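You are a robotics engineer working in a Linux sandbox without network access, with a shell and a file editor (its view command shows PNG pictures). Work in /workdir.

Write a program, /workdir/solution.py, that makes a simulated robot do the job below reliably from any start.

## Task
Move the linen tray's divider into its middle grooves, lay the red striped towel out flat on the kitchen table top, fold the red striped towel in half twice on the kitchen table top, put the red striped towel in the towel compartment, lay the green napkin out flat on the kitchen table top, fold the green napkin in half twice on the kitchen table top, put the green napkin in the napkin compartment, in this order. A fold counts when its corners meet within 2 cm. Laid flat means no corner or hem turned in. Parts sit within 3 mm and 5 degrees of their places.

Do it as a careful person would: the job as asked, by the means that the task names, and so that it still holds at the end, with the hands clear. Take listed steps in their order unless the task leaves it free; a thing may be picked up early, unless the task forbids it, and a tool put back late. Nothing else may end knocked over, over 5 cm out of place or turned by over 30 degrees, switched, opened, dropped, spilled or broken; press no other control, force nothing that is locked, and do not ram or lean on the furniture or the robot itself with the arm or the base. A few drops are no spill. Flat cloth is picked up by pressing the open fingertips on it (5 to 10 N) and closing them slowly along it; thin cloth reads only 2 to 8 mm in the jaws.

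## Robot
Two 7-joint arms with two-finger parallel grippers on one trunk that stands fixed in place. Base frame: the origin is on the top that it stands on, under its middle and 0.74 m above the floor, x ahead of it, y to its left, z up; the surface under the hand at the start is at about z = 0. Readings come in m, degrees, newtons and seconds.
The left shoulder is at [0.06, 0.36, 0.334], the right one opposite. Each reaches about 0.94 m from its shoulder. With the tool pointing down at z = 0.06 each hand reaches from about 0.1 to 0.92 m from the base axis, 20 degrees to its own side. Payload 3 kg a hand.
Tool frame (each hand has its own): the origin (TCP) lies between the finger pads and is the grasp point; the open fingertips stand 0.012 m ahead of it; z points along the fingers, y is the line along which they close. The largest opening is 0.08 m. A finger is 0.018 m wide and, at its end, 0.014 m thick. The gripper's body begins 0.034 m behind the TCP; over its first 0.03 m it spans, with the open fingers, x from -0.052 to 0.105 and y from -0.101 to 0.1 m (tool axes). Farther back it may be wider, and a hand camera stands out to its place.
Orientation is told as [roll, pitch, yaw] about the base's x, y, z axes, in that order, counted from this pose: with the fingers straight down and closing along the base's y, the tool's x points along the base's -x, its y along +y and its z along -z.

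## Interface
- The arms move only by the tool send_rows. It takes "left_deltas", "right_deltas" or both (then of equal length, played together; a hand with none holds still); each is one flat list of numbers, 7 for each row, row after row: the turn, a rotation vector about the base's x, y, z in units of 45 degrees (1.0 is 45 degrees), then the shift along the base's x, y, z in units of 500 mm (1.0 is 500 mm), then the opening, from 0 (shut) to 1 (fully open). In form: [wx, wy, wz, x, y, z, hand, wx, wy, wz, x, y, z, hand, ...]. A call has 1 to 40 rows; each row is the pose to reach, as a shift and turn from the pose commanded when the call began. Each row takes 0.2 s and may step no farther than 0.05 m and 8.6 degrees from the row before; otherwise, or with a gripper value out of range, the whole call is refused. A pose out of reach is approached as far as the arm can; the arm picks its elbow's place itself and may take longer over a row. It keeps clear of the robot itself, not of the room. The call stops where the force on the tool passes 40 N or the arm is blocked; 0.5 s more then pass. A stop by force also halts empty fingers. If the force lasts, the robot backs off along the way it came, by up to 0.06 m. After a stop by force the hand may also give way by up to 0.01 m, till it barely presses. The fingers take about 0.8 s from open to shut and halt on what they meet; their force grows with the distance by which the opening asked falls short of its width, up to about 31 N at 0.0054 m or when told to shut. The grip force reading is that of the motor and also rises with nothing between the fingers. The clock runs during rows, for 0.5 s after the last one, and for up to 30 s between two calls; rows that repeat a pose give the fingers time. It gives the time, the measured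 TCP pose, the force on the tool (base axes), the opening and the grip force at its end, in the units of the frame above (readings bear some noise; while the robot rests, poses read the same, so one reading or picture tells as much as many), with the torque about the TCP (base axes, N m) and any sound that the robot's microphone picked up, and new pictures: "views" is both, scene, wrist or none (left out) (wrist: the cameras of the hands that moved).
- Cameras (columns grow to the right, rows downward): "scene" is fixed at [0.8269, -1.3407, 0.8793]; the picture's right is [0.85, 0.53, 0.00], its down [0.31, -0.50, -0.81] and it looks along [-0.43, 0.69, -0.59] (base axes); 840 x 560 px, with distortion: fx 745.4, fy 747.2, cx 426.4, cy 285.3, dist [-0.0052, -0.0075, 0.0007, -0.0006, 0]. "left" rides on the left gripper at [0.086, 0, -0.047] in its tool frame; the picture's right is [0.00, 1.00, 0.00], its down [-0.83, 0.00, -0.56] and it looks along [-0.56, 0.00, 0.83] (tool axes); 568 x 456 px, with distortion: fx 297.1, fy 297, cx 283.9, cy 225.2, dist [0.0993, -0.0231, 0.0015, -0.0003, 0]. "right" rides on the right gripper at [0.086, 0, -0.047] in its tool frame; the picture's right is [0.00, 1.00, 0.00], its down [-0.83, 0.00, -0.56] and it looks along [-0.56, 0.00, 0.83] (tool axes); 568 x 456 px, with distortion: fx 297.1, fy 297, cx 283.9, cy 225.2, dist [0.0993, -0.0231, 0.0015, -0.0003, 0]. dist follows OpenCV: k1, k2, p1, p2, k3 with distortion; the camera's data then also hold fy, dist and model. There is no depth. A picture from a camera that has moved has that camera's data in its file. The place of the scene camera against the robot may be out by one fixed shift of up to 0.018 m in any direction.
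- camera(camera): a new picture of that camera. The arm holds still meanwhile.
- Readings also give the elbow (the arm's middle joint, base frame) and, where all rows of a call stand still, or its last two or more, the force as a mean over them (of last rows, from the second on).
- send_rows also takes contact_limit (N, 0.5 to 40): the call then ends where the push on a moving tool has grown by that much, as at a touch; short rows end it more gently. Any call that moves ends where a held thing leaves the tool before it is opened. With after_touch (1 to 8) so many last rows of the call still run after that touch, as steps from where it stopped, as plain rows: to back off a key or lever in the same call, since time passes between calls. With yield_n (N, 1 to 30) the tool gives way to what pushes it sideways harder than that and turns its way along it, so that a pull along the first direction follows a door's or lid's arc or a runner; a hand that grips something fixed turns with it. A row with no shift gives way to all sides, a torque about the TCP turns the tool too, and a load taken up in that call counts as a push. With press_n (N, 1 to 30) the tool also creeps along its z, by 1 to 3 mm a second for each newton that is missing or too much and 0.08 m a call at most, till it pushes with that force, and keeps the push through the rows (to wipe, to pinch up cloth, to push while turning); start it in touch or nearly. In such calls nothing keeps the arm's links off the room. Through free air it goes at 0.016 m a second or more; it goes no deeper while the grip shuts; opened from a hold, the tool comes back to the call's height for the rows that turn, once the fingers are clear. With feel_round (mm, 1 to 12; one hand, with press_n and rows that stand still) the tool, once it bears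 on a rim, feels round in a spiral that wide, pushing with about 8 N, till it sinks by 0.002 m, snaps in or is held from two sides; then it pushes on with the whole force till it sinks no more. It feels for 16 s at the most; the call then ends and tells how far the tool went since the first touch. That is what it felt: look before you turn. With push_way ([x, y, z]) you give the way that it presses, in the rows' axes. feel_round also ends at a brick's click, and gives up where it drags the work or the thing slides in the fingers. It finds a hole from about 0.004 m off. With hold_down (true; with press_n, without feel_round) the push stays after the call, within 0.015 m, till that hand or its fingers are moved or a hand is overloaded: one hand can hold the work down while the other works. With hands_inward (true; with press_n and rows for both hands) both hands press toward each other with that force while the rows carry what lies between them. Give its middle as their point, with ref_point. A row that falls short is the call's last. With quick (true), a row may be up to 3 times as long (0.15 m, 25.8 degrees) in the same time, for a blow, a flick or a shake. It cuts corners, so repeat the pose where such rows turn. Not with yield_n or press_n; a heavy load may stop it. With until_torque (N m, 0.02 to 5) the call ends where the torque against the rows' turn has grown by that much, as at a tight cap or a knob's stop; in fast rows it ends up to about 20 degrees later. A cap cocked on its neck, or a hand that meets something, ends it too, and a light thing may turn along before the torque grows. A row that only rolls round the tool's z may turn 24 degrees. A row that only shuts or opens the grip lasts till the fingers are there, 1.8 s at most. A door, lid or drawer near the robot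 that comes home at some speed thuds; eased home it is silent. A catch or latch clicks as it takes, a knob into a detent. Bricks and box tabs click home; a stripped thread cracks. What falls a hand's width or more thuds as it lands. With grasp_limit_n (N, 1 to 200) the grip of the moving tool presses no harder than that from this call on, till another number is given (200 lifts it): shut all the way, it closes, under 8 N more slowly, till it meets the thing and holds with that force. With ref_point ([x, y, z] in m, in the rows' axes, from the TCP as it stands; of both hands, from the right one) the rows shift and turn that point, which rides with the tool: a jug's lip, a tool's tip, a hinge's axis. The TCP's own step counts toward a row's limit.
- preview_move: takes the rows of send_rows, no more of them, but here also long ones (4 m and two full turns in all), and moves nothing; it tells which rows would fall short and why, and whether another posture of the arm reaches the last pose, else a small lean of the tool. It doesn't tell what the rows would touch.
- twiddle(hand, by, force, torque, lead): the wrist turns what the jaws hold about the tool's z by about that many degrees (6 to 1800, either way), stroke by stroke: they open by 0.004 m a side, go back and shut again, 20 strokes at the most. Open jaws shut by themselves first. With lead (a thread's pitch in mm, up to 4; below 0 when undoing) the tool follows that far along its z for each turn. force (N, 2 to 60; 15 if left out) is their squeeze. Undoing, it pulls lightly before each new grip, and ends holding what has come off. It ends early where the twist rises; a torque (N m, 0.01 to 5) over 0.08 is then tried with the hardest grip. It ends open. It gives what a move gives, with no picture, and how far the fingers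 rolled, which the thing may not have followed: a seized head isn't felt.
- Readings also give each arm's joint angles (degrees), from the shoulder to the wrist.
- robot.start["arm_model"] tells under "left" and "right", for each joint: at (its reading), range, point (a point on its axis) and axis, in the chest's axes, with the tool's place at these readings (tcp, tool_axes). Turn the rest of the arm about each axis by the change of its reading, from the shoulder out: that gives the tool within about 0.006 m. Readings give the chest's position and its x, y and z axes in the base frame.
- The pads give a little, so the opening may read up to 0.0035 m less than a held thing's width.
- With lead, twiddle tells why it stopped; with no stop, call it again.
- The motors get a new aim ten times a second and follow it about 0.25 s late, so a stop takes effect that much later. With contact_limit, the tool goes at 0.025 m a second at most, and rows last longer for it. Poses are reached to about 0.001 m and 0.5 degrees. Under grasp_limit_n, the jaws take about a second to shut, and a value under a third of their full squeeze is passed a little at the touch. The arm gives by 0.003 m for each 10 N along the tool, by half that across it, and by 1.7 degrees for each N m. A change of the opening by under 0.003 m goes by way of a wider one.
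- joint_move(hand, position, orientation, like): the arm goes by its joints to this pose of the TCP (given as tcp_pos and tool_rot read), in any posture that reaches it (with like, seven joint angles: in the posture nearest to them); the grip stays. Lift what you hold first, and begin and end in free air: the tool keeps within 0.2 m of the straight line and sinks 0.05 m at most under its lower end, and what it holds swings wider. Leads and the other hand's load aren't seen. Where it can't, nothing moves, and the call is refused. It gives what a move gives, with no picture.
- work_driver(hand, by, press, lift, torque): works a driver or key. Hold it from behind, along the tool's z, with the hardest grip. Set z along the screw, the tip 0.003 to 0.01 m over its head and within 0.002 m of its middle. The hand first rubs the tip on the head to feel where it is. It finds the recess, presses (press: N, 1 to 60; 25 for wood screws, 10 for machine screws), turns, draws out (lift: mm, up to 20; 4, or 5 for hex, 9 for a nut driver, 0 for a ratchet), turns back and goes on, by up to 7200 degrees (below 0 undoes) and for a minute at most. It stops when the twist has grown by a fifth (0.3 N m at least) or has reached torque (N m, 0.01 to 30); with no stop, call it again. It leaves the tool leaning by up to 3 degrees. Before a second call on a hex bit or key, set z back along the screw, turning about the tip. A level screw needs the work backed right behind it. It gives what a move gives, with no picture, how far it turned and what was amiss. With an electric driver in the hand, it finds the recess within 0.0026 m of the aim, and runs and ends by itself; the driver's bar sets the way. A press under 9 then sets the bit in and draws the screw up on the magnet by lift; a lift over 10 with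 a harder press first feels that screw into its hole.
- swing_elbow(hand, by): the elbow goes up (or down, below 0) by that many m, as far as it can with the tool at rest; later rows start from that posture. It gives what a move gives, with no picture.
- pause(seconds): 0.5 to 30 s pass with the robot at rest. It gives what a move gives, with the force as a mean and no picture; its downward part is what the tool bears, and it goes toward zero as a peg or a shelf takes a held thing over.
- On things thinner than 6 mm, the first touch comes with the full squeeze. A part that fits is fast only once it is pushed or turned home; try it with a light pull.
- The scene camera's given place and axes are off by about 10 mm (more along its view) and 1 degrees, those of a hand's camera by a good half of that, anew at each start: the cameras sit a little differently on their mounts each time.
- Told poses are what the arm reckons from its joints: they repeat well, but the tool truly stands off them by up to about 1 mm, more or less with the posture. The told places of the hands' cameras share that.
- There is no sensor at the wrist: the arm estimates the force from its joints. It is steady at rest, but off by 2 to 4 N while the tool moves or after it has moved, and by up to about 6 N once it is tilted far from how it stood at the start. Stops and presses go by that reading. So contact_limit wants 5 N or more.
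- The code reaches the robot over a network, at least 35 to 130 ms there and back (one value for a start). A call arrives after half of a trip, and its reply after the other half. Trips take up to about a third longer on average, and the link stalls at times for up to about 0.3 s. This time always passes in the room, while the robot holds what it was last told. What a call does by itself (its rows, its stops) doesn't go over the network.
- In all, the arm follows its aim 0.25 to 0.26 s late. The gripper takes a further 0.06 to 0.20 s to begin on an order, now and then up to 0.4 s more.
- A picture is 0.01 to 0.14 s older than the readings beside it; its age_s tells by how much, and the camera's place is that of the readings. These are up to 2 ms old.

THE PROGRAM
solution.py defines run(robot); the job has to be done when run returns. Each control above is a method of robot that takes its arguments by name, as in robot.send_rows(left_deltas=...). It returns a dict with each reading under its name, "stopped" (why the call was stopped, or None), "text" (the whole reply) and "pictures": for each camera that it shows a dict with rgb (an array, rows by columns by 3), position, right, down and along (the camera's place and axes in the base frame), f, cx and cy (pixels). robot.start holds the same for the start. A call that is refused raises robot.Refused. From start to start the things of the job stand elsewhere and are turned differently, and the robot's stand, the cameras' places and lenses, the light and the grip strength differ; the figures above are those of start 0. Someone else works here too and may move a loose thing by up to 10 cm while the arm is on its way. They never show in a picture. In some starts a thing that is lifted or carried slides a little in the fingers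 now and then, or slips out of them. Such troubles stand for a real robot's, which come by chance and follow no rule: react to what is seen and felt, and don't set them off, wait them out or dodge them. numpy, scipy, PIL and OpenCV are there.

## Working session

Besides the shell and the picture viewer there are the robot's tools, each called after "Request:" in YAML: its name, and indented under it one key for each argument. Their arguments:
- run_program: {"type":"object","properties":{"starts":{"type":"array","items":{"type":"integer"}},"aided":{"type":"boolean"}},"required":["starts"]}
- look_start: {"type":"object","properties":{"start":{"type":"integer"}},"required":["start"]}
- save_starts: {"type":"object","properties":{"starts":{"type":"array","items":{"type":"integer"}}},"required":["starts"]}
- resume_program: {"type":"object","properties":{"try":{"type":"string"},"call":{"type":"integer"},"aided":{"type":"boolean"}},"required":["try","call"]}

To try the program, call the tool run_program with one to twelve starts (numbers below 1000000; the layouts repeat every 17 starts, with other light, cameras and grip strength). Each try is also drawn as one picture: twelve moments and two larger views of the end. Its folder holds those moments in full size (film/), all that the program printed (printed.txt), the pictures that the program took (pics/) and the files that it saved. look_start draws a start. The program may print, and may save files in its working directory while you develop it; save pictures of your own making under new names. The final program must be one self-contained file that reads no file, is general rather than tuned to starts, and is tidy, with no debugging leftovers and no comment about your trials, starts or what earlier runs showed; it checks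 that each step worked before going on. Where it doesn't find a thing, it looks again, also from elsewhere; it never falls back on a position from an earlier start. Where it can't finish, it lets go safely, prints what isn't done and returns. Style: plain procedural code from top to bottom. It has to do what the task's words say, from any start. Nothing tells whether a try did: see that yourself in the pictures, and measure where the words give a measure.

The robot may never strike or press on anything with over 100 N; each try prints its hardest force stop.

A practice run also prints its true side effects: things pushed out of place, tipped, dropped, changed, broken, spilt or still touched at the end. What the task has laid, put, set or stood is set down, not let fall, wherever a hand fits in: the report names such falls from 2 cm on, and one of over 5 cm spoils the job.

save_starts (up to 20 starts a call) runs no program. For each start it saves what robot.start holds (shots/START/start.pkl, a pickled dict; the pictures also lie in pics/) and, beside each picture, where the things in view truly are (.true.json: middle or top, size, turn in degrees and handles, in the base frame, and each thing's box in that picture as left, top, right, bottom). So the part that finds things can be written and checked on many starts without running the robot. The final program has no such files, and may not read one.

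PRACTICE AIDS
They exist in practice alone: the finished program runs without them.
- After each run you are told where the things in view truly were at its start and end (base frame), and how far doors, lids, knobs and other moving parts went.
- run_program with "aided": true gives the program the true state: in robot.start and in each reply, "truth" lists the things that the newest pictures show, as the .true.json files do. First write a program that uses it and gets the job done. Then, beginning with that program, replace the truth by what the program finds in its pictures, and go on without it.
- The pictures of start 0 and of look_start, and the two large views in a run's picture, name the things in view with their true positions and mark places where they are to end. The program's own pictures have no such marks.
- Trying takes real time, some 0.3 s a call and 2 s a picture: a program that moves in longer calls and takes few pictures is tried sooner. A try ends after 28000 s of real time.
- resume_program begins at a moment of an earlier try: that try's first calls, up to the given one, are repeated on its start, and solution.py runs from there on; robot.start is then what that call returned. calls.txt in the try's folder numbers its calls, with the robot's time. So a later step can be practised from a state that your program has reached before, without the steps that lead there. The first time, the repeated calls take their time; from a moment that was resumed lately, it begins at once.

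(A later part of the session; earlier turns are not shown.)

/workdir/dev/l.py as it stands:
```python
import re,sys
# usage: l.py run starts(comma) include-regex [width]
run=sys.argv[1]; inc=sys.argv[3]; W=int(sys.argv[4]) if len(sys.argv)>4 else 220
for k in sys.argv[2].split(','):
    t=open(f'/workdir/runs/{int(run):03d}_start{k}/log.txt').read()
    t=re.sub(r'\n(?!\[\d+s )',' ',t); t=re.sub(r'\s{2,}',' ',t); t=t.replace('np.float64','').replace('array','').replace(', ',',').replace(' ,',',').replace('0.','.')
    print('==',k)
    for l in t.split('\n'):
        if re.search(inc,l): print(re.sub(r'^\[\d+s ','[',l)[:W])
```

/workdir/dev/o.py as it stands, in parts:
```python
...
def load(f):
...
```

View /workdir/start0/pics/000_scene.png

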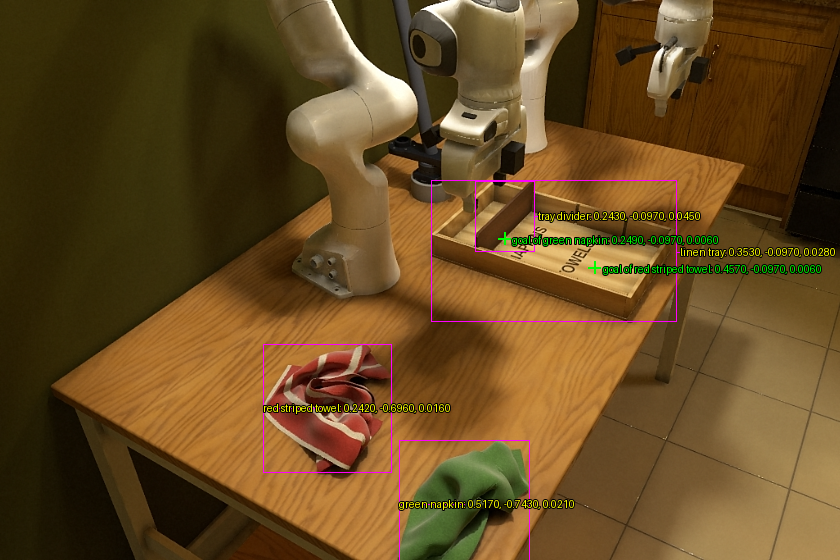

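```bash
cd /workdir && python3 dev/s.py 12 0,2,4,6,8,10,1,3 | cut -c1-330; ls runs/012_start8/*.pkl | xargs -n1 basename | tr '\n' ' '; cat dev/o.py
```

```text
== 0 lane: 0,cloth: towel,opening: 0.05,wipe: False,first: 0,plow: [0.04,5]
  seat:no seat:yes 
  60s[None] e2.1 RESHUT R19 (stopped in row 24 (right hand): the held thing left the tool; the comman) !stopped in row 24 (right hand): the held thing left the tool; the comm! 
  100s[None] e2.8 RESHUT R66 hang.403 e0.5 Lmiss e7.3 Lmiss e7.1 L34 e0.5 R27 T.433 T.462 next0.6 RESHUT R25 T.386 hung 
  282s[None] hem7.4 e0.2 R25 hang.509 e0.9 L27 T.454 next1.5 R25 T.363 hung 
  395s[None] hem9.0 e1.1 R21 hang.541 e0.7 L29 TB ntil'] + 45: raise SystemError('dev clock cap') ^^^^^^^^^^^^^^^^^^^^^^^^^^^^^^^^^^ SystemError: dev clock cap 
== 2 lane: 2,cloth: towel,opening: 0.056,wipe: True,first: 1,plow: [0.04,5]
  seat:yes 
  40s[None] e0.7 R5 hang.395 e1.3 Lmiss e7.2 (stopped in row 1 (left hand): the force on the tool passed its limit at ) L29 e1.3 R29 T.458 nextinf !no second corner of the towel could be taken! 
  172s[None] e0.4 R32 hang.245 !the towel does not hang freely from the hand! 
  220s[None] e0.4 R14 hang.498 e0.5 L32 T.404 T.426 next0.8 RESHUT R25 T.402 hung (reach:row 3 (row 3: joint 4 at its end (1 is at the shoulder); sho) (reach:row 1 (row 1: the arm would meet the robot's body; short by ) (reach:row 1 (row 1: joint 4 at its end (1 is at the shoulder); sho) (reach:row 1 (row 1: joint 4 at its end (
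== 4 lane: 4,cloth: towel,opening: 0.05,wipe: True,first: 2,plow: [0.05,7]
  seat:no seat:no seat:no seat:no seat:yes 
  108s[None] e0.8 Rmiss 
  129s[None] e1.0 R16 hang.380 e1.2 L27 e0.4 R2 T.513 nextinf !no second corner of the towel could be taken! 
  249s[None] e0.4 RESHUT R35 hang.345 e8.6 (stopped in row 7 (left hand): the force on the tool passed its limit at ) (stopped in row 4 (left hand): the force on the tool passed its limit at ) (stopped in row 4 (left hand): the force on the tool passed its limit at ) L31 (stopped in row 19 (right hand): the force on the tool pas
  334s[None] e1.6 RESHUT R31 hang.412 e1.4 L97 RESHUT e0.6 R31 T.392 next1.2 TB ntil'] + 45: raise SystemError('dev clock cap') ^^^^^^^^^^^^^^^^^^^^^^^^^^^^^^^^^^ SystemError: dev clock cap 
== 6 lane: 6,cloth: towel,opening: 0.056,wipe: False,first: 3,plow: [0.05,7]
  seat:yes 
  43s[None] e1.0 R25 hang.473 e0.4 L25 T.456 next2.2 RESHUT R25 T.362 T.367 hung 
  153s[None] hem7.7 e0.4 R31 hang.473 e0.4 L28 T.466 next1.7 R25 T.372 hung 
  256s[None] e0.2 R22 hang.509 e0.5 L25 T.445 next2.3 RESHUT R25 T.356 hung 
  380s[None] hem6.2 e0.2 R25 hang.497 e0.6 L25 T.383 TB ntil'] + 45: raise SystemError('dev clock cap') ^^^^^^^^^^^^^^^^^^^^^^^^^^^^^^^^^^ SystemError: dev clock cap 
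== 8 lane: 8,cloth: towel,opening: 0.05,wipe: False,first: 4,plow: [0.05,7]
  seat:no seat:yes 
  63s[None] e0.4 R32 hang.426 e0.4 L18 e0.5 R21 T.522 next0.9 RESHUT R24 T.408 hung 
  214s[None] heminf e2.6 R24 hang.442 e0.9 L28 e1.4 R32 T.432 next0.7 R28 T.409 hung 
  351s[None] hem12. e0.2 R24 hang.558 e0.4 L24 T.498 next1.1 R24 T.388 TB ntil'] + 45: raise SystemError('dev clock cap') ^^^^^^^^^^^^^^^^^^^^^^^^^^^^^^^^^^ SystemError: dev clock cap 
== 10 lane: 10,cloth: towel,opening: 0.056,wipe: True,first: 0,plow: [0.04,5]
  seat:yes 
  42s[None] e1.3 R32 hang.359 e1.2 L28 !the far end of the towel could not be taken! 
  119s[None] e0.8 R4 hang.347 e0.9 L36 e0.5 R82 RESHUT e1.1 R32 T.348 next0.9 RESHUT R24 T.414 hung (reach:row 3 (row 3: joint 4 at its end (1 is at the shoulder); sho) 
  273s[None] hem2.7 R28 L24 T.350 hung (reach:row 2 (row 2: the arm would meet the robot's body; short by ) (reach:row 1 (row 1: the arm would meet the robot's body; short by ) !out of reach! (reach:row 1 (row 1: the arm would meet the robot's body; short by ) (reach:row 1 (row 1: the arm would meet the robot's body; short by ) 
== 1 lane: 1,cloth: napkin,opening: 0.05,wipe: False,first: 0,plow: [0.04,5]
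  seat:no seat:yes 
  61s[None] e1.0 R21 hang.335 e0.7 L23 T.347 next1.6 R18 T.276 hung 
  182s[None] hem0.9 R21 L21 T.287 hung 
  234s[None] hem6.2 e0.8 R18 hang.364 e0.5 L18 T.292 next1.8 R23 T.257 hung 
  359s[None] e1.3 RESHUT R18 hang.351 e1.3 L18 T.332 nextinf !no second corner of the napkin could be taken! TB ntil'] + 45: raise SystemError('dev clock cap') ^^^^^^^^^^^^^^^^^^^^^^^^^^^^^^^^^^ SystemError: dev clock cap 
== 3 lane: 3,cloth: napkin,opening: 0.056,wipe: True,first: 1,plow: [0.04,5]
  seat:yes 
  40s[None] e1.0 R42 hang.296 e1.6 L25 e2.7 R31 T.266 nextinf !no second corner of the napkin could be taken! 
  154s[None] e1.7 R22 hang.370 e0.6 L22 T.306 nextinf !no second corner of the napkin could be taken! 
  246s[None] e2.1 RESHUT R25 hang.263 e0.9 (stopped in row 3 (left hand): the force on the tool passed its limit at ) !stopped in row 3 (left hand): the force on the tool passed its limit a! (reach:row 3 (row 3: the arm would meet the other arm; short by 0.0) 
  311s[None] e2.3 RESHUT R28 hang.168 !the napkin does not hang freely from the hand! 
  360s[None] e1.0 RESHUT R25 hang.225 !the napkin does not hang freely from the hand!
s001_left_cal.pkl s002_right_cal.pkl s003_left_cal.pkl s004_right_cal.pkl s005_left_cal.pkl s006_right_cal.pkl s007_right_edge.pkl s008_left_tray.pkl s009_left_div.pkl s010_left_tray.pkl s011_right_find.pkl s012_right_find.pkl s013_right_hover.pkl s014_left_rough.pkl s015_left_trail.pkl s016_left_hover.pkl s017_right_trail.pkl s018_right_hover.pkl s019_right_diag.pkl s020_right_hover.pkl s021_right_hung.pkl s022_left_find.pkl s023_right_hover.pkl s024_left_rough.pkl s025_left_trail.pkl s026_left_hover.pkl s027_right_trail.pkl s028_right_hover.pkl s029_right_diag.pkl s030_right_hover.pkl s031_right_hung.pkl s032_left_find.pkl s033_right_hover.pkl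 s034_left_rough.pkl s035_left_trail.pkl s036_left_hover.pkl s037_right_diag.pkl s038_right_hover.pkl import kin, sys, pickle, glob, os, numpy as np, cv2
for _f in sorted(glob.glob('/workdir/src/[a-z]_*.py')): exec(compile(open(_f).read(), _f, 'exec'))
D['quiet'] = True
S.update(table=dict(front=0.608, left=0.536, right=-0.90), tray=dict(middle=np.array([0.353, -0.097]), along=np.array([1.0, 0]), length=0.424, width=0.276), wood={}, mount={})
def load(f):
    d = pickle.load(open(f, 'rb')); d['hand'] = h = f.split('/')[-1].split('_')[1]; s = f.split('/')[-2].split('start')[-1]
    d['pic']['rgb'] = np.ascontiguousarray(cv2.imdecode(d['png'], 1)[:, :, ::-1])
    if 'S' in d: S.update(d['S']); S['now'] = d['now']
    elif h != 'scene':
        raw = d['pic']; S['now'] = d['now'] = d['last']
        def conv(raw, L): return {'rgb': raw['rgb'], 'hand': h, 'opening': L[h + '_gripper_width'], 'tool': (np.array(L[h + '_tcp_pos']), kin.rot(*L[h + '_tool_rot'])), 'position': raw['position'], 'axes': np.array([raw['right'], raw['down'], raw['along']]), 'lens': np.array([[raw['f'], 0, raw['cx']], [0, raw['fy'], raw['cy']], [0, 0, 1]]), 'dist': raw['dist']}
        d['pic'] = remount(conv(raw, d['now']), np.load(f'/workdir/tmp/fix_{s}_{h}.npy'))
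        c = pickle.load(open(sorted(glob.glob(os.path.dirname(f) + f'/s*_{h}_cal.pkl'))[0], 'rb')); c['pic']['rgb'] = np.ascontiguousarray(cv2.imdecode(c['png'], 1)[:, :, ::-1])
        learn_wood(conv(c['pic'], c['last']), (0.25, 0.55, 0.1, 0.45) if h == 'left' else (0.3, 0.55, -0.55, -0.3))
    D['truth'] = d['truth']
    return d
def sheet(ims, cols, labels=None, W=None, out='/workdir/tmp/m.jpg'):
    ims = [np.ascontiguousarray(np.clip(i, 0, 255).astype(np.uint8)) for i in ims]
    if W: ims = [cv2.resize(i, (W, int(i.shape[0] * W / i.shape[1])), interpolation=cv2.INTER_AREA if W < i.shape[1] else cv2.INTER_CUBIC) for i in ims]
    for i, l in zip(ims, labels or []): cv2.putText(i, l, (4, 14), 0, 0.45, (0, 255, 255), 1)
    H = max(i.shape[0] for i in ims); Wd = max(i.shape[1] for i in ims)
    ims = [np.pad(i, ((0, H - i.shape[0] + 2), (0, Wd - i.shape[1] + 2), (0, 0))) for i in ims]
    while len(ims) % cols: ims.append(ims[0] * 0)
    cv2.imwrite(out, np.vstack([np.hstack(ims[r:r + cols]) for r in range(0, len(ims), cols)])[:, :, ::-1], [cv2.IMWRITE_JPEG_QUALITY, 90])
def lab(f): return f.split('/')[-2].split('start')[-1] + ' ' + f.split('/')[-1][1:-4]
def px(p, box): return (int(round((p[1] - box[2]) / MM)), int(round((p[0] - box[0]) / MM)))
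def drawn(d, box, seg=True):
    rgb = np.ascontiguousarray(redraw(d['pic'], grid(box, 0.002))[0].astype(np.uint8))
    for cloth in ('towel', 'napkin'):
        sh = see_cloth(d['pic'], cloth, box) if seg else None
        if sh:
            cv2.polylines(rgb, [np.array([px(p, box) for p in sh['outline']])], True, (0, 255, 255), 1)
            for c in sh['corners']:
                cv2.circle(rgb, px(c['at'], box), 7, (255, 255, 0), 1); cv2.putText(rgb, f"{c['flaw']:.1f}", tuple(np.add(px(c['at'], box), (7, -5)).tolist()), 0, 0.55, (255, 255, 0), 1)
        for p in truth(cloth)[0]: cv2.circle(rgb, px(p, box), 3, (0, 80, 255) if p[2] < 0.02 else (255, 0, 255), -1)
    return rgb
BOXES = {'B': (0.17, 0.65, 0.0, 0.6), 'A': (0.0, 0.65, -0.93, -0.4), 'T': (0.1, 0.6, -0.28, 0.1)}
if __name__ == '__main__':
    mode, cols, Wd = sys.argv[1], int(sys.argv[2]), int(sys.argv[3]); fs = sys.argv[4:]
    sheet([load(f)['pic']['rgb'] if mode == 'raw' else drawn(load(f), BOXES[mode.upper()], mode.isupper()) for f in fs], cols, [lab(f) for f in fs], Wd)
```

```bash
cd /workdir && python3 - <<'E'
import pickle,glob
f=sorted(glob.glob('runs/012_start8/s*_find.pkl'))
for x in f:
    d=pickle.load(open(x,'rb'))
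    for t in d['truth']:
        if 'towel' in t['name'] and 'own_corners' in t: print(x[-24:],d['calls'],{k:v for k,v in t.items() if k not in('box',)})
E
cat dev/dry.py | head -80
```

```text
art8/s011_right_find.pkl 34 {'name': 'red striped towel', 'centre': [0.178, -0.674, 0.016], 'corners': [[0.059, -0.572, 0.008], [0.004, -0.706, 0.001], [0.253, -0.777, 0.001], [0.277, -0.643, 0.001]], 'top_z': 0.056, 'own_corners': [[0.197, -0.75, 0.001], [0.277, -0.643, 0.001], [0.192, -0.558, 0.015], [0.015, -0.692, 0.001]], 'lies_open': 0.32}
art8/s012_right_find.pkl 36 {'name': 'red striped towel', 'centre': [0.178, -0.674, 0.016], 'corners': [[0.059, -0.572, 0.008], [0.004, -0.706, 0.001], [0.253, -0.777, 0.001], [0.277, -0.643, 0.001]], 'top_z': 0.056, 'own_corners': [[0.197, -0.75, 0.001], [0.277, -0.643, 0.001], [0.192, -0.558, 0.015], [0.015, -0.692, 0.001]], 'lies_open': 0.32}
tart8/s022_left_find.pkl 101 {'name': 'red striped towel', 'centre': [0.453, 0.291, 0.001], 'corners': [[0.305, 0.511, 0.006], [0.288, 0.087, 0.012], [0.599, 0.067, 0.001], [0.618, 0.497, 0.001]], 'top_z': 0.013, 'own_corners': [[0.599, 0.067, 0.001], [0.288, 0.087, 0.012], [0.305, 0.511, 0.006], [0.618, 0.497, 0.001]], 'lies_open': 1.0}
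tart8/s032_left_find.pkl 168 {'name': 'red striped towel', 'centre': [0.413, 0.327, 0.003], 'corners': [[0.492, 0.565, -0.014], [0.288, 0.518, 0.003], [0.319, 0.092, 0.022], [0.596, 0.145, 0.001]], 'top_z': 0.022, 'own_corners': [[0.338, 0.089, 0.017], [0.596, 0.145, 0.001], [0.492, 0.565, -0.014], [0.383, 0.512, 0.002]], 'lies_open': 0.78}
import sys; sys.path.insert(0,'/workdir/dev')
import kin, o, inspect
from o import *
start = pickle.load(open('/workdir/shots/0/start.pkl','rb'))
def fastik(h,p,R,q):
    lo,hi=np.array(kin.M[h]['range']).T; q=np.array(q,float)
    for it in range(25):
        pp,RR,P,A=kin.fk(h,q)
        e=np.r_[p-pp, 0.3*Rotation.from_matrix(R@RR.T).as_rotvec()]
        if np.linalg.norm(e)<5e-4 and it>0: break
        J=np.r_[np.cross(A,pp-P).T,0.3*A.T]
        Ji=J.T@np.linalg.inv(J@J.T+1e-5*np.eye(6))
        z=np.zeros(7); z[2]=-np.radians(q[2])*(0.3 if it<2 else 0)
        dq=Ji@e+(np.eye(7)-Ji@J)@z
        q=np.clip(q+np.degrees(dq*min(1,0.3/np.abs(dq).max())),lo,hi)
    return q,np.linalg.norm(e)*1000
class Fake:
    class Refused(Exception): pass
    def __init__(s):
        s.start={k:v for k,v in start.items() if k!='pictures'}; s.r=dict(s.start); s.rows=0; s.q={h:s.r[h+'_joint angles'] for h in HANDS}
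    def reply(s,stopped=None): return {**s.r,'stopped':stopped,'text':''}
    def send_rows(s,contact_limit=None,press_n=None,grasp_limit_n=None,**k):
        who=[f.function for f in inspect.stack()[3:9] if f.function not in('play','move','go','together','<module>','run','do_cloth')][:2]
        d={h:np.reshape(k[h+'_deltas'],(-1,7)) for h in HANDS if h+'_deltas' in k}
        n=len(next(iter(d.values()))); assert n<=40 and all(len(v)==n for v in d.values())
        p0={h:tcp(h) for h in d}; R0={h:axes(h) for h in d}; err=0; g=(9,); bk=9; stopped=None; room=9
        for h,v in d.items():
            vv=np.r_[np.zeros((1,7)),v]
            assert np.linalg.norm(np.diff(vv[:,3:6],axis=0),axis=1).max()<=0.1,(who,'shift')
            rr=Rotation.from_rotvec(vv[:,:3]*45,degrees=True); assert np.degrees((rr[1:]*rr[:-1].inv()).magnitude()).max()<=8.6,(who,'turn')
        for i in range(n):
            for h,v in d.items():
                p=p0[h]+v[i,3:6]*0.5; R=Rotation.from_rotvec(v[i,:3]*45,degrees=True).as_matrix()@R0[h]
                if press_n: p[2]=0.014
                s.q[h],e=fastik(h,p,R,s.q[h]); err=max(err,e); bk=min(bk,kin.back(h,s.q[h]))
                s.r[h+'_tcp_pos']=p.tolist(); s.r[h+'_tool_rot']=Rotation.from_matrix(R@FINGERS_DOWN).as_euler('xyz',degrees=True).tolist()
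                s.r[h+'_gripper_width']=max(v[i,6]*0.08,0.0057 if 'divider' in str(who) else 0.004); s.r[h+'_grasp_force']=31; s.r[h+'_joint angles']=s.q[h].tolist()
                body=p+BODY@R.T; al=body[:,0]-0.353; un=np.where(over_tray(body),np.where(abs(al)<0.03,0.084,0.055),0) if 'tray' in S else 0
                room=min(room,np.min(body[:,2]-un))
            g=min(g,kin.gap(s.q['left'],s.q['right']))
            if contact_limit and 'pull_taut' in who and gap(s.r['left_tcp_pos'],s.r['right_tcp_pos'])>W['span']: stopped='force'; s.r['right_contact_force']=list(np.add(s.r['right_contact_force'],[0,5,0])); break
        s.rows+=n; s.r['clock']+=n*0.2+0.6
        flag=('  ERR %.0f'%err if err>3 else '')+('  GAP %s'%(g,) if g[0]<0.05 else '')+('  BACK %.2f'%bk if bk<-0.18 else '')+('  ROOM %.3f'%room if room<0.004 else '')
        if flag or '-v' in sys.argv: print(who,n,{h[0]:(np.round(s.r[h+'_tcp_pos'],2).tolist(),np.round(s.q[h]).astype(int).tolist()) for h in d},flag)
        return s.reply(stopped)
    def pause(s,seconds): s.r['clock']+=seconds; return s.reply()
    def swing_elbow(s,**k): return s.reply()
W={}
def rect(x0,x1,y0,y1): return np.array([(x0,y0),(x1,y0),(x1,y1),(x0,y1)])
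def fake_picture(hand,tag=''):
    R=axes(hand); c,s_=np.cos(np.radians(34)),np.sin(np.radians(34))
    pic={'hand':hand,'opening':jaws(hand),'tool':(tcp(hand),R),'position':tcp(hand)+R@CAMERA_IN_TOOL,'axes':np.array([[0,1,0],[-c,0,-s_],[-s_,0,c]])@R.T,'lens':np.array([[297,0,284],[0,297,225],[0,0,1.]]),'dist':np.zeros(5),'tag':tag}
    polys=W['script'](tag)
    u,v=np.meshgrid(np.arange(568),np.arange(456)); P=on_table(pic,np.c_[u.ravel(),v.ravel()]).reshape(456,568,2)
    rgb=np.zeros((456,568,3),np.uint8); rgb[:]=(150,100,45)
    for poly,ang in polys:
        m=np.ones((456,568),bool); sg=np.sign(across(poly[1]-poly[0])@(poly[2]-poly[1]))
        for a,b in zip(poly,np.roll(poly,-1,0)): m&=sg*((P-a)@across(b-a))>0
        rgb[m]=(150,45,40) if D['cloth']=='towel' else (60,110,50)
        if D['cloth']=='towel': rgb[m&((P@across(toward(ang)))%0.06<0.012)]=(170,160,140)
    pic['rgb']=rgb; return pic
def mirror(p,a,b): n=across(unit(b-a)); return p-2*((p-a)@n)*n
def script(tag):
    L,Dp=SIZE[D['cloth']]; yl=0.536-max(L/2+0.015,0.21)+L/2
    if tag=='find':
        n=W['n']=W.get('n',-1)+1
        if n==0: W['p']=[(rect(0.2,0.35,-0.75,-0.62)+[0.25*(L<0.4),0],0)]; W['span']=0.48 if L>0.4 else 0.36
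        if n==1: W['p']=[(rect(0.585-Dp+0.03,0.585,yl-L,yl),90)]
        if n==2: W['p']=[(rect(0.585-Dp,0.585,yl-L,yl),90)]
        if n==3: W['p']=[(rect(0.596-Dp,0.596,0.146,0.146+L/2),90)]
        if n==4: W['p']=[(rect(0.59-Dp/2,0.59,0.146,0.146+L/2),90)]
    elif tag=='trail' and holding('right'): W['p']=[(np.array([(0.46,0.34),(0.38,0.25),(0.46,0.05),(0.54,0.25)]),90)]
    elif tag=='trail': W['p']=[(np.array([(0.44,0.22),(0.52,0.32),(0.44,0.5),(0.36,0.32)]),90)]
    elif tag=='diag':
        A=tcp('left')[:2]; u=toward(S['aim']['left'][0]); A=A-0.018*u; h=heading(u)
        if L>0.4:
            C=A+0.516*u; B=A+0.42*toward(h+35.5); Dd=A+0.3*toward(h+54.5); W['p']=[(np.array([A,Dd,C]),h-35.5),(np.array([A,B,C]),h+35.5)][::1 if 'case1' in sys.argv else -1]; W['span']=0.385
        else: W['p']=[(np.array([A,A+0.31*toward(h+53),A+0.31*toward(h+53)+0.31*toward(h-37),A+0.39*u]),0)]; W['span']=0.275
    return W.get('p',[])
W['script']=script
```

```bash
cd /workdir/dev && python3 o.py raw 4 380 ../runs/012_start8/s019* ../runs/012_start8/s020* ../runs/012_start8/s021* ../runs/012_start8/s022* ../runs/012_start8/s029* ../runs/012_start8/s030* ../runs/012_start8/s031* ../runs/012_start8/s032* && python3 l.py 12 8 'hung|NEXT|PINCH' 260
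```

```text
== 8
[76.8 c42] PINCH ok R [.283,-.739,.018] [0,0,62] F[0,0,9] w.0032 g24 q[-60,24,0,146,0,9,-121]
[113.2 c56] PINCH ok L [.451,.28,.016] [0,0,176] F[0,-3,6] w.0018 g22 q[12,21,0,153,0,5,-172]
[144.6 c70] PINCH ok R [.426,.258,.016] [0,0,54] F[-2,0,6] w.0021 g24 q[-83,-73,126,77,61,60,-22]
[171.2 c81] NEXT .9446 [[[.271,.217,.001],[.461,.254,.001],[.422,.63,.024],[.546,.396,.001]],.51]
[189.2 c88] PINCH ok R [.437,.272,.014] [0,0,94] F[-1,0,11] w.0024 g34 q[-91,-70,136,71,50,57,-56]
[20.8 c94] hung [[[.636,.07,-.207],[.659,.089,.068],[.659,.507,.072],[.635,.496,-.229]],.13]
[229.6 c109] PINCH ok R [.313,.144,.016] [0,15,83] F[-1,-1,8] w.0024 g30 q[27,49,39,107,-43,55,8]
[258.0 c123] PINCH ok L [.581,.302,.015] [0,0,-54] F[0,-1,9] w.0028 g34 q[-1,32,6,129,-11,19,-40]
[284.8 c137] PINCH ok R [.421,.281,.014] [0,0,142] F[0,0,6] w.0032 g33 q[28,73,49,71,-56,59,-57]
[308.5 c148] NEXT .7584 [[[.505,.157,.001],[.197,.155,.001],[.476,.417,.001],[.418,.567,-.025]],.6]
[325.3 c154] PINCH ok R [.481,.175,.014] [0,0,99] F[-1,-1,8] w.0028 g15 q[13,64,47,89,-56,52,-18]
[336.2 c160] hung [[[.659,.088,.068],[.647,.144,-.204],[.677,.556,-.115],[.664,.515,.017]],.16]
[367.3 c176] PINCH ok R [.577,.159,.014] [0,0,58] F[0,0,7] w.0024 g20 q[-108,-66,142,73,43,54,-32]
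[398.3 c190] PINCH ok L [.442,.264,.014] [0,0,-164] F[0,0,8] w.0024 g27 q[-11,23,15,150,-44,9,-116]
[425.4 c201] NEXT 1.1156 [[[.448,.244,.001],[.258,.172,.001],[.57,.417,.001],[.414,.611,.027]],.55]
[436.8 c207] PINCH ok R [.423,.262,.014] [0,0,98] F[0,0,7] w.0024 g26 q[-93,-64,144,78,42,51,-59]
```

View /workdir/tmp/m.jpg

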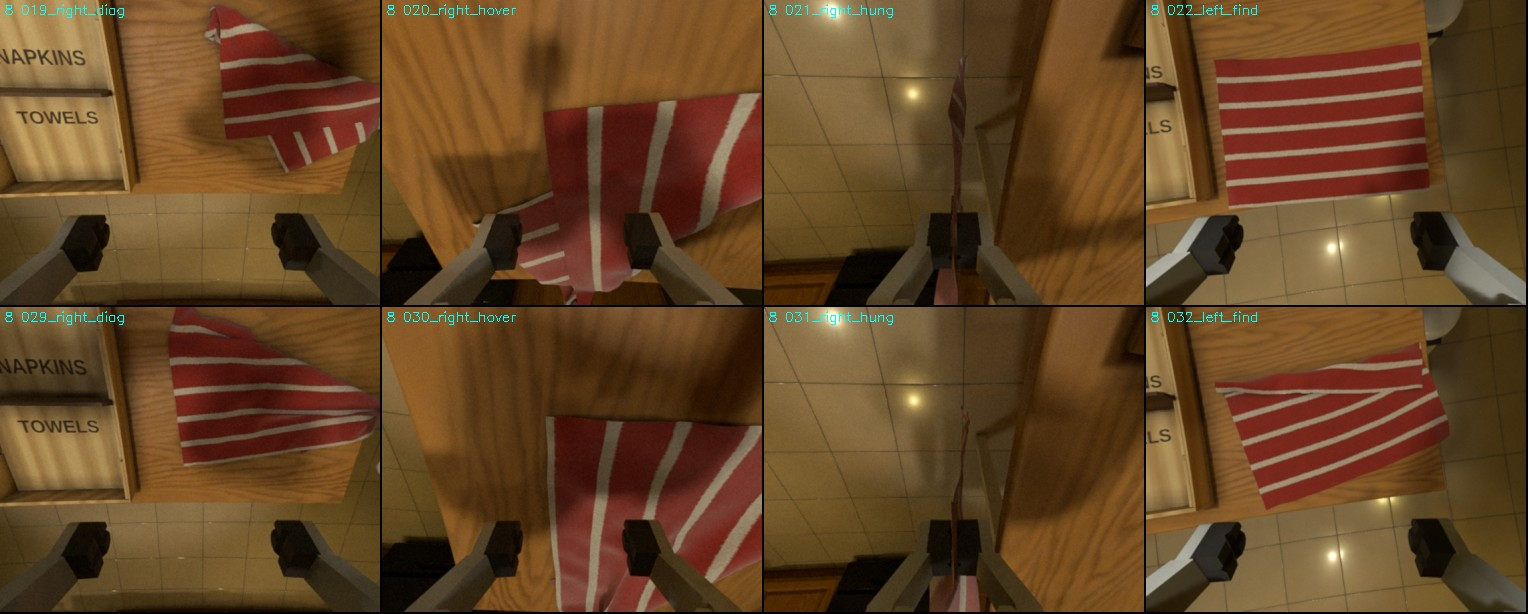

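```bash
cd /workdir/dev && python3 l.py 12 8,1 'RECT' 330; python3 l.py 12 2,10 'body|joint 4' 330 | head -12; python3 l.py 12 4 'passed its limit' 300 | head -6; sed -n 80,120p dry.py; grep -n "def " kin.py
```

```text
== 8
[63.1 c36] RECT [[-.0106,-.7207],[.2872,-.7703],[.3025,-.5748],[.0701,-.5388]] [.021,.0169,.0731,.0186] .0569 .1975 .2685 .0442 [[[.197,-.75,.001],[.277,-.643,.001],[.192,-.558,.015],[.015,-.692,.001]],.32]
[214.3 c101] RECT [[.2898,.0818],[.6002,.066],[.6123,.497],[.3077,.5148]] [.0003,.0109,.0025,.0024] .0102 .4323 .308 .134 [[[.599,.067,.001],[.288,.087,.012],[.305,.511,.006],[.618,.497,.001]],1.0]
[351.4 c168] RECT [[.3211,.0914],[.6023,.1462],[.5022,.5569],[.2843,.512]] [.0081,.0078,.0101,.0057] .018 .4225 .2544 .1056 [[[.338,.089,.017],[.596,.145,.001],[.492,.565,-.014],[.383,.512,.002]],.78]
== 1
[61.0 c35] RECT [[.4089,-.8298],[.4807,-.8947],[.511,-.6388],[.4204,-.6237]] [.024,.0241,.0242,.019] .0223 .232 .0943 .018 [[[.429,-.718,.001],[.467,-.613,.001],[.404,-.693,.011],[.468,-.877,.001]],.18]
[182.9 c86] RECT [[.3063,.1656],[.5994,.1788],[.577,.4988],[.2983,.4844]] [.0021,.003,.0041,.0018] .0129 .3198 .2862 .0923 [[[.576,.5,.001],[.599,.178,.002],[.316,.165,.005],[.285,.452,.009]],.9]
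[234.4 c110] RECT [[.3069,.1702],[.6003,.1878],[.5736,.5098],[.2863,.4887]] [.0014,.0052,.0288,.0015] .0215 .3211 .291 .0934 [[[.316,.489,.013],[.31,.168,.002],[.598,.188,.001],[.554,.485,.02]],.9]
[359.5 c163] RECT [[.3461,.153],[.5439,.2903],[.34,.5064],[.2308,.2713]] [.0433,.0086,.0153,.0696] .0605 .2311 .25 .0447 [[[.315,.453,.001],[.554,.315,.001],[.308,.189,.006],[.36,.48,.002]],.43]
== 2
[328.0 c161] !! out of reach ['left hand out of reach,approached as far as the arm can: row 3 (row 3: joint 4 at its end (1 is at the shoulder); short by .013 m and .0 degrees)'] L [.296,.511,.056] [0,0,-90] F[0,1,0] w.0504 g0 q[-62,4,20,173,-28,3,-103] R [.297,.113,.068] [0,21,90] F[0,-1,0] w.05 g0 q[45,33,21,114,-24,57,-7]
[33.8 c164] !! out of reach ["left hand out of reach,approached as far as the arm can: row 1 (row 1: the arm would meet the robot's body; short by .01 m and .0 degrees)"] L [.297,.51,.058] [0,0,-90] F[0,2,0] w.0504 g0 q[-69,3,26,173,-33,3,-99] R [.296,.114,.069] [0,21,90] F[-1,-1,0] w.05 g0 q[56,31,9,114,-16,55,-12]
[331.6 c165] !! out of reach ['left hand out of reach,approached as far as the arm can: row 1 (row 1: joint 4 at its end (1 is at the shoulder); short by .034 m and 6.0 degrees)'] L [.297,.511,.058] [0,0,-90] F[1,0,0] w.0504 g0 q[-69,3,26,173,-33,3,-99] R [.296,.113,.099] [0,14,90] F[0,0,0] w.05 g0 q[53,24,11,120,-14,49,-14]
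[334.0 c168] !! out of reach ['left hand out of reach,approached as far as the arm can: row 1 (row 1: joint 4 at its end (1 is at the shoulder); short by .034 m and 6.0 degrees)'] L [.297,.511,.058] [0,0,-90] F[0,0,0] w.0504 g0 q[-69,3,26,173,-33,3,-99] R [.296,.114,.12] [0,9,90] F[0,0,0] w.05 g0 q[51,20,12,124,-12,44,-16]
== 10
[262.8 c146] !! out of reach ['left hand out of reach,approached as far as the arm can: row 3 (row 3: joint 4 at its end (1 is at the shoulder); short by .013 m and .0 degrees)'] L [.295,.515,.056] [0,0,-89] F[0,0,-1] w.0498 g0 q[-4,4,-20,173,28,3,-142] R [.295,.106,.069] [0,23,90] F[0,0,0] w.0496 g0 q[27,40,41,112,-38,66,1]
[316.0 c173] !! out of reach ["left hand out of reach,approached as far as the arm can: row 2 (row 2: the arm would meet the robot's body; short by .017 m and .0 degrees)"] L [.295,.482,.036] [0,0,-89] F[0,0,0] w.0494 g0 q[89,-16,-139,166,-86,10,-54] R [.295,.139,.053] [0,15,90] F[0,0,1] w.0496 g0 q[56,33,10,113,-16,48,-12]
[319.0 c176] !! out of reach ["left hand out of reach,approached as far as the arm can: row 1 (row 1: the arm would meet the robot's body; short by .008 m and .0 degrees)"] L [.295,.483,.045] [0,0,-89] F[-1,0,-2] w.0494 g0 q[104,-10,-151,169,-72,5,-64] R [.295,.138,.06] [0,15,90] F[0,0,0] w.0496 g0 q[56,32,10,114,-15,49,-12]
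[319.8 c177] !! out of reach ["left hand out of reach,approached as far as the arm can: row 1 (row 1: the arm would meet the robot's body; short by .038 m and 7.0 degrees)"] L [.295,.483,.045] [0,0,-89] F[-1,0,0] w.0494 g0 q[104,-10,-151,169,-72,5,-64] R [.294,.138,.094] [0,11,89] F[0,0,0] w.0496 g0 q[54,26,11,118,-13,45,-14]
[322.5 c180] !! out of reach ["left hand out of reach,approached as far as the arm can: row 1 (row 1: the arm would meet the robot's body; short by .038 m and 7.0 degrees)"] L [.295,.483,.045] [0,0,-89] F[0,0,0] w.0494 g0 q[104,-10,-151,169,-72,5,-64] R [.295,.138,.116] [0,7,90] F[0,0,0] w.0496 g0 q[52,22,13,121,-11,43,-16]
== 4
[304.5 c139] !! stopped in row 7 (left hand): the force on the tool passed its limit at 40 N (the readings are from after the [] L [.392,.228,.014] [0,0,146] F[0,0,0] w.0129 g0 q[15,19,1,159,-17,0,-179]
[306.4 c140] !! stopped in row 4 (left hand): the force on the tool passed its limit at 40 N (the readings are from after the [] L [.392,.228,.014] [0,0,145] F[0,1,1] w.0078 g1 q[14,19,2,159,-17,0,-179]
[308.1 c141] !! stopped in row 4 (left hand): the force on the tool passed its limit at 40 N (the readings are from after the [] L [.392,.228,.014] [0,0,145] F[0,0,0] w.007 g0 q[13,19,3,159,-17,0,-180]
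[315.0 c144] !! stopped in row 19 (right hand): the force on the tool passed its limit at 40 N (the readings are from after th [] L [.432,.353,.214] [-1,0,-92] F[-1,-12,-3] w.0027 g28 q[-11,-19,12,158,6,42,-97] R [.435,.135,.173] [0,-3,89] F[3,13,3] w.0047 g30 q[12,29,43,112,-26,44,-19]
[315.0 c144] TROUBLE stopped in row 19 (right hand): the force on the tool passed its limit at 40 N (the readings are from after the stop); the commanded pose is now the measured one L [.432,.353,.214] [-1,0,-92] F[-1,-12,-3] w.0027 g28 q[-11,-19,12,158,6,42,-97] R [.435,.135,.173] [0,-3,89] F[3,13,
W['script']=script
T={'middle':np.array([0.353,-0.097]),'along':np.array([1.,0])}
divs=[-0.11,-0.11,0.0]
def tips(pic,cloth,top):
    return top[2]-(0.3 if 'short' in sys.argv else 0.52 if cloth=='towel' else 0.40)
o.picture=fake_picture; o.mount_error=lambda *a:np.zeros(6); o.table_edge=lambda pic,box,axis:[0.608,0.536 if box[2]>0 else -0.9][axis]
o.see_tray=lambda p:T; o.see_grooves=lambda p,t:T; o.see_divider=lambda p,t:divs.pop(0); o.see_divider_edge=lambda p,t,r:r; o.read_labels=lambda p,t:{'towel':1,'napkin':-1}; o.hanging_end=tips
def lg(*a):
    if a[0] in ('HEM','NEXT','STATE','TROUBLE','edge spot') or 'Traceback' in str(a[0]): print('   LOG',S['now']['clock'],*[np.round(x,3).tolist() if isinstance(x,(np.ndarray,float)) else x for x in a if not isinstance(x,tuple)][:7])
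o.log=lg
o.dev_start=lambda r: D.update(cloth=sys.argv[1],wipe=True,until=900)
f=Fake(); o.run(f); print('rows',f.rows,'clock',f.r['clock'],'calls',D['calls'])
6:def rot(roll=0, pitch=0, yaw=0): return Rot.from_euler('xyz', [roll, pitch, yaw], degrees=True).as_matrix() @ R0
7:def lean(R, d, a):
10:def rodr(a, t):
13:def fk(h, q):
21:def ik(h, p, R, q0=None, w3=0.02):
29:    def f(q):
34:def caps(h, q):
41:def segd(a,b,c,d):
44:def gap(ql, qr):
46:def back(h,q): return min(min(c[1][0],c[2][0])-c[3] for c in caps(h,q))
47:def test(L, Rr):
```

```bash
cd /workdir && python3 - <<'E'
import pickle,glob,numpy as np,collections
best=collections.defaultdict(list)
for x in sorted(glob.glob('runs/01[012]_start*/s*.pkl')):
    d=pickle.load(open(x,'rb'))
    k=int(x.split('start')[1].split('/')[0])
    for t in d['truth'] or []:
        if 'own_corners' in t and t['lies_open']>0.7:
            c=np.array(t['own_corners']); s=np.linalg.norm(c-np.roll(c,-1,0),axis=1)
            e=(t['lies_open'],tuple(np.round(s,3).tolist()))
            if e not in best[(t['name'][:3],k)]: best[(t['name'][:3],k)].append(e)
for k in sorted(best): print(k,sorted(best[k])[::-1][:3])
E
```

```text
('gre', 1) [(0.9, (0.323, 0.283, 0.289, 0.295)), (0.9, (0.321, 0.289, 0.301, 0.238))]
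('gre', 9) [(0.9, (0.32, 0.263, 0.325, 0.259)), (0.89, (0.315, 0.269, 0.321, 0.255)), (0.83, (0.279, 0.263, 0.326, 0.272))]
('red', 0) [(0.72, (0.158, 0.315, 0.312, 0.429))]
('red', 6) [(0.75, (0.277, 0.375, 0.232, 0.305)), (0.72, (0.224, 0.375, 0.114, 0.43))]
('red', 8) [(1.0, (0.312, 0.424, 0.313, 0.43)), (0.78, (0.264, 0.433, 0.122, 0.426))]
```

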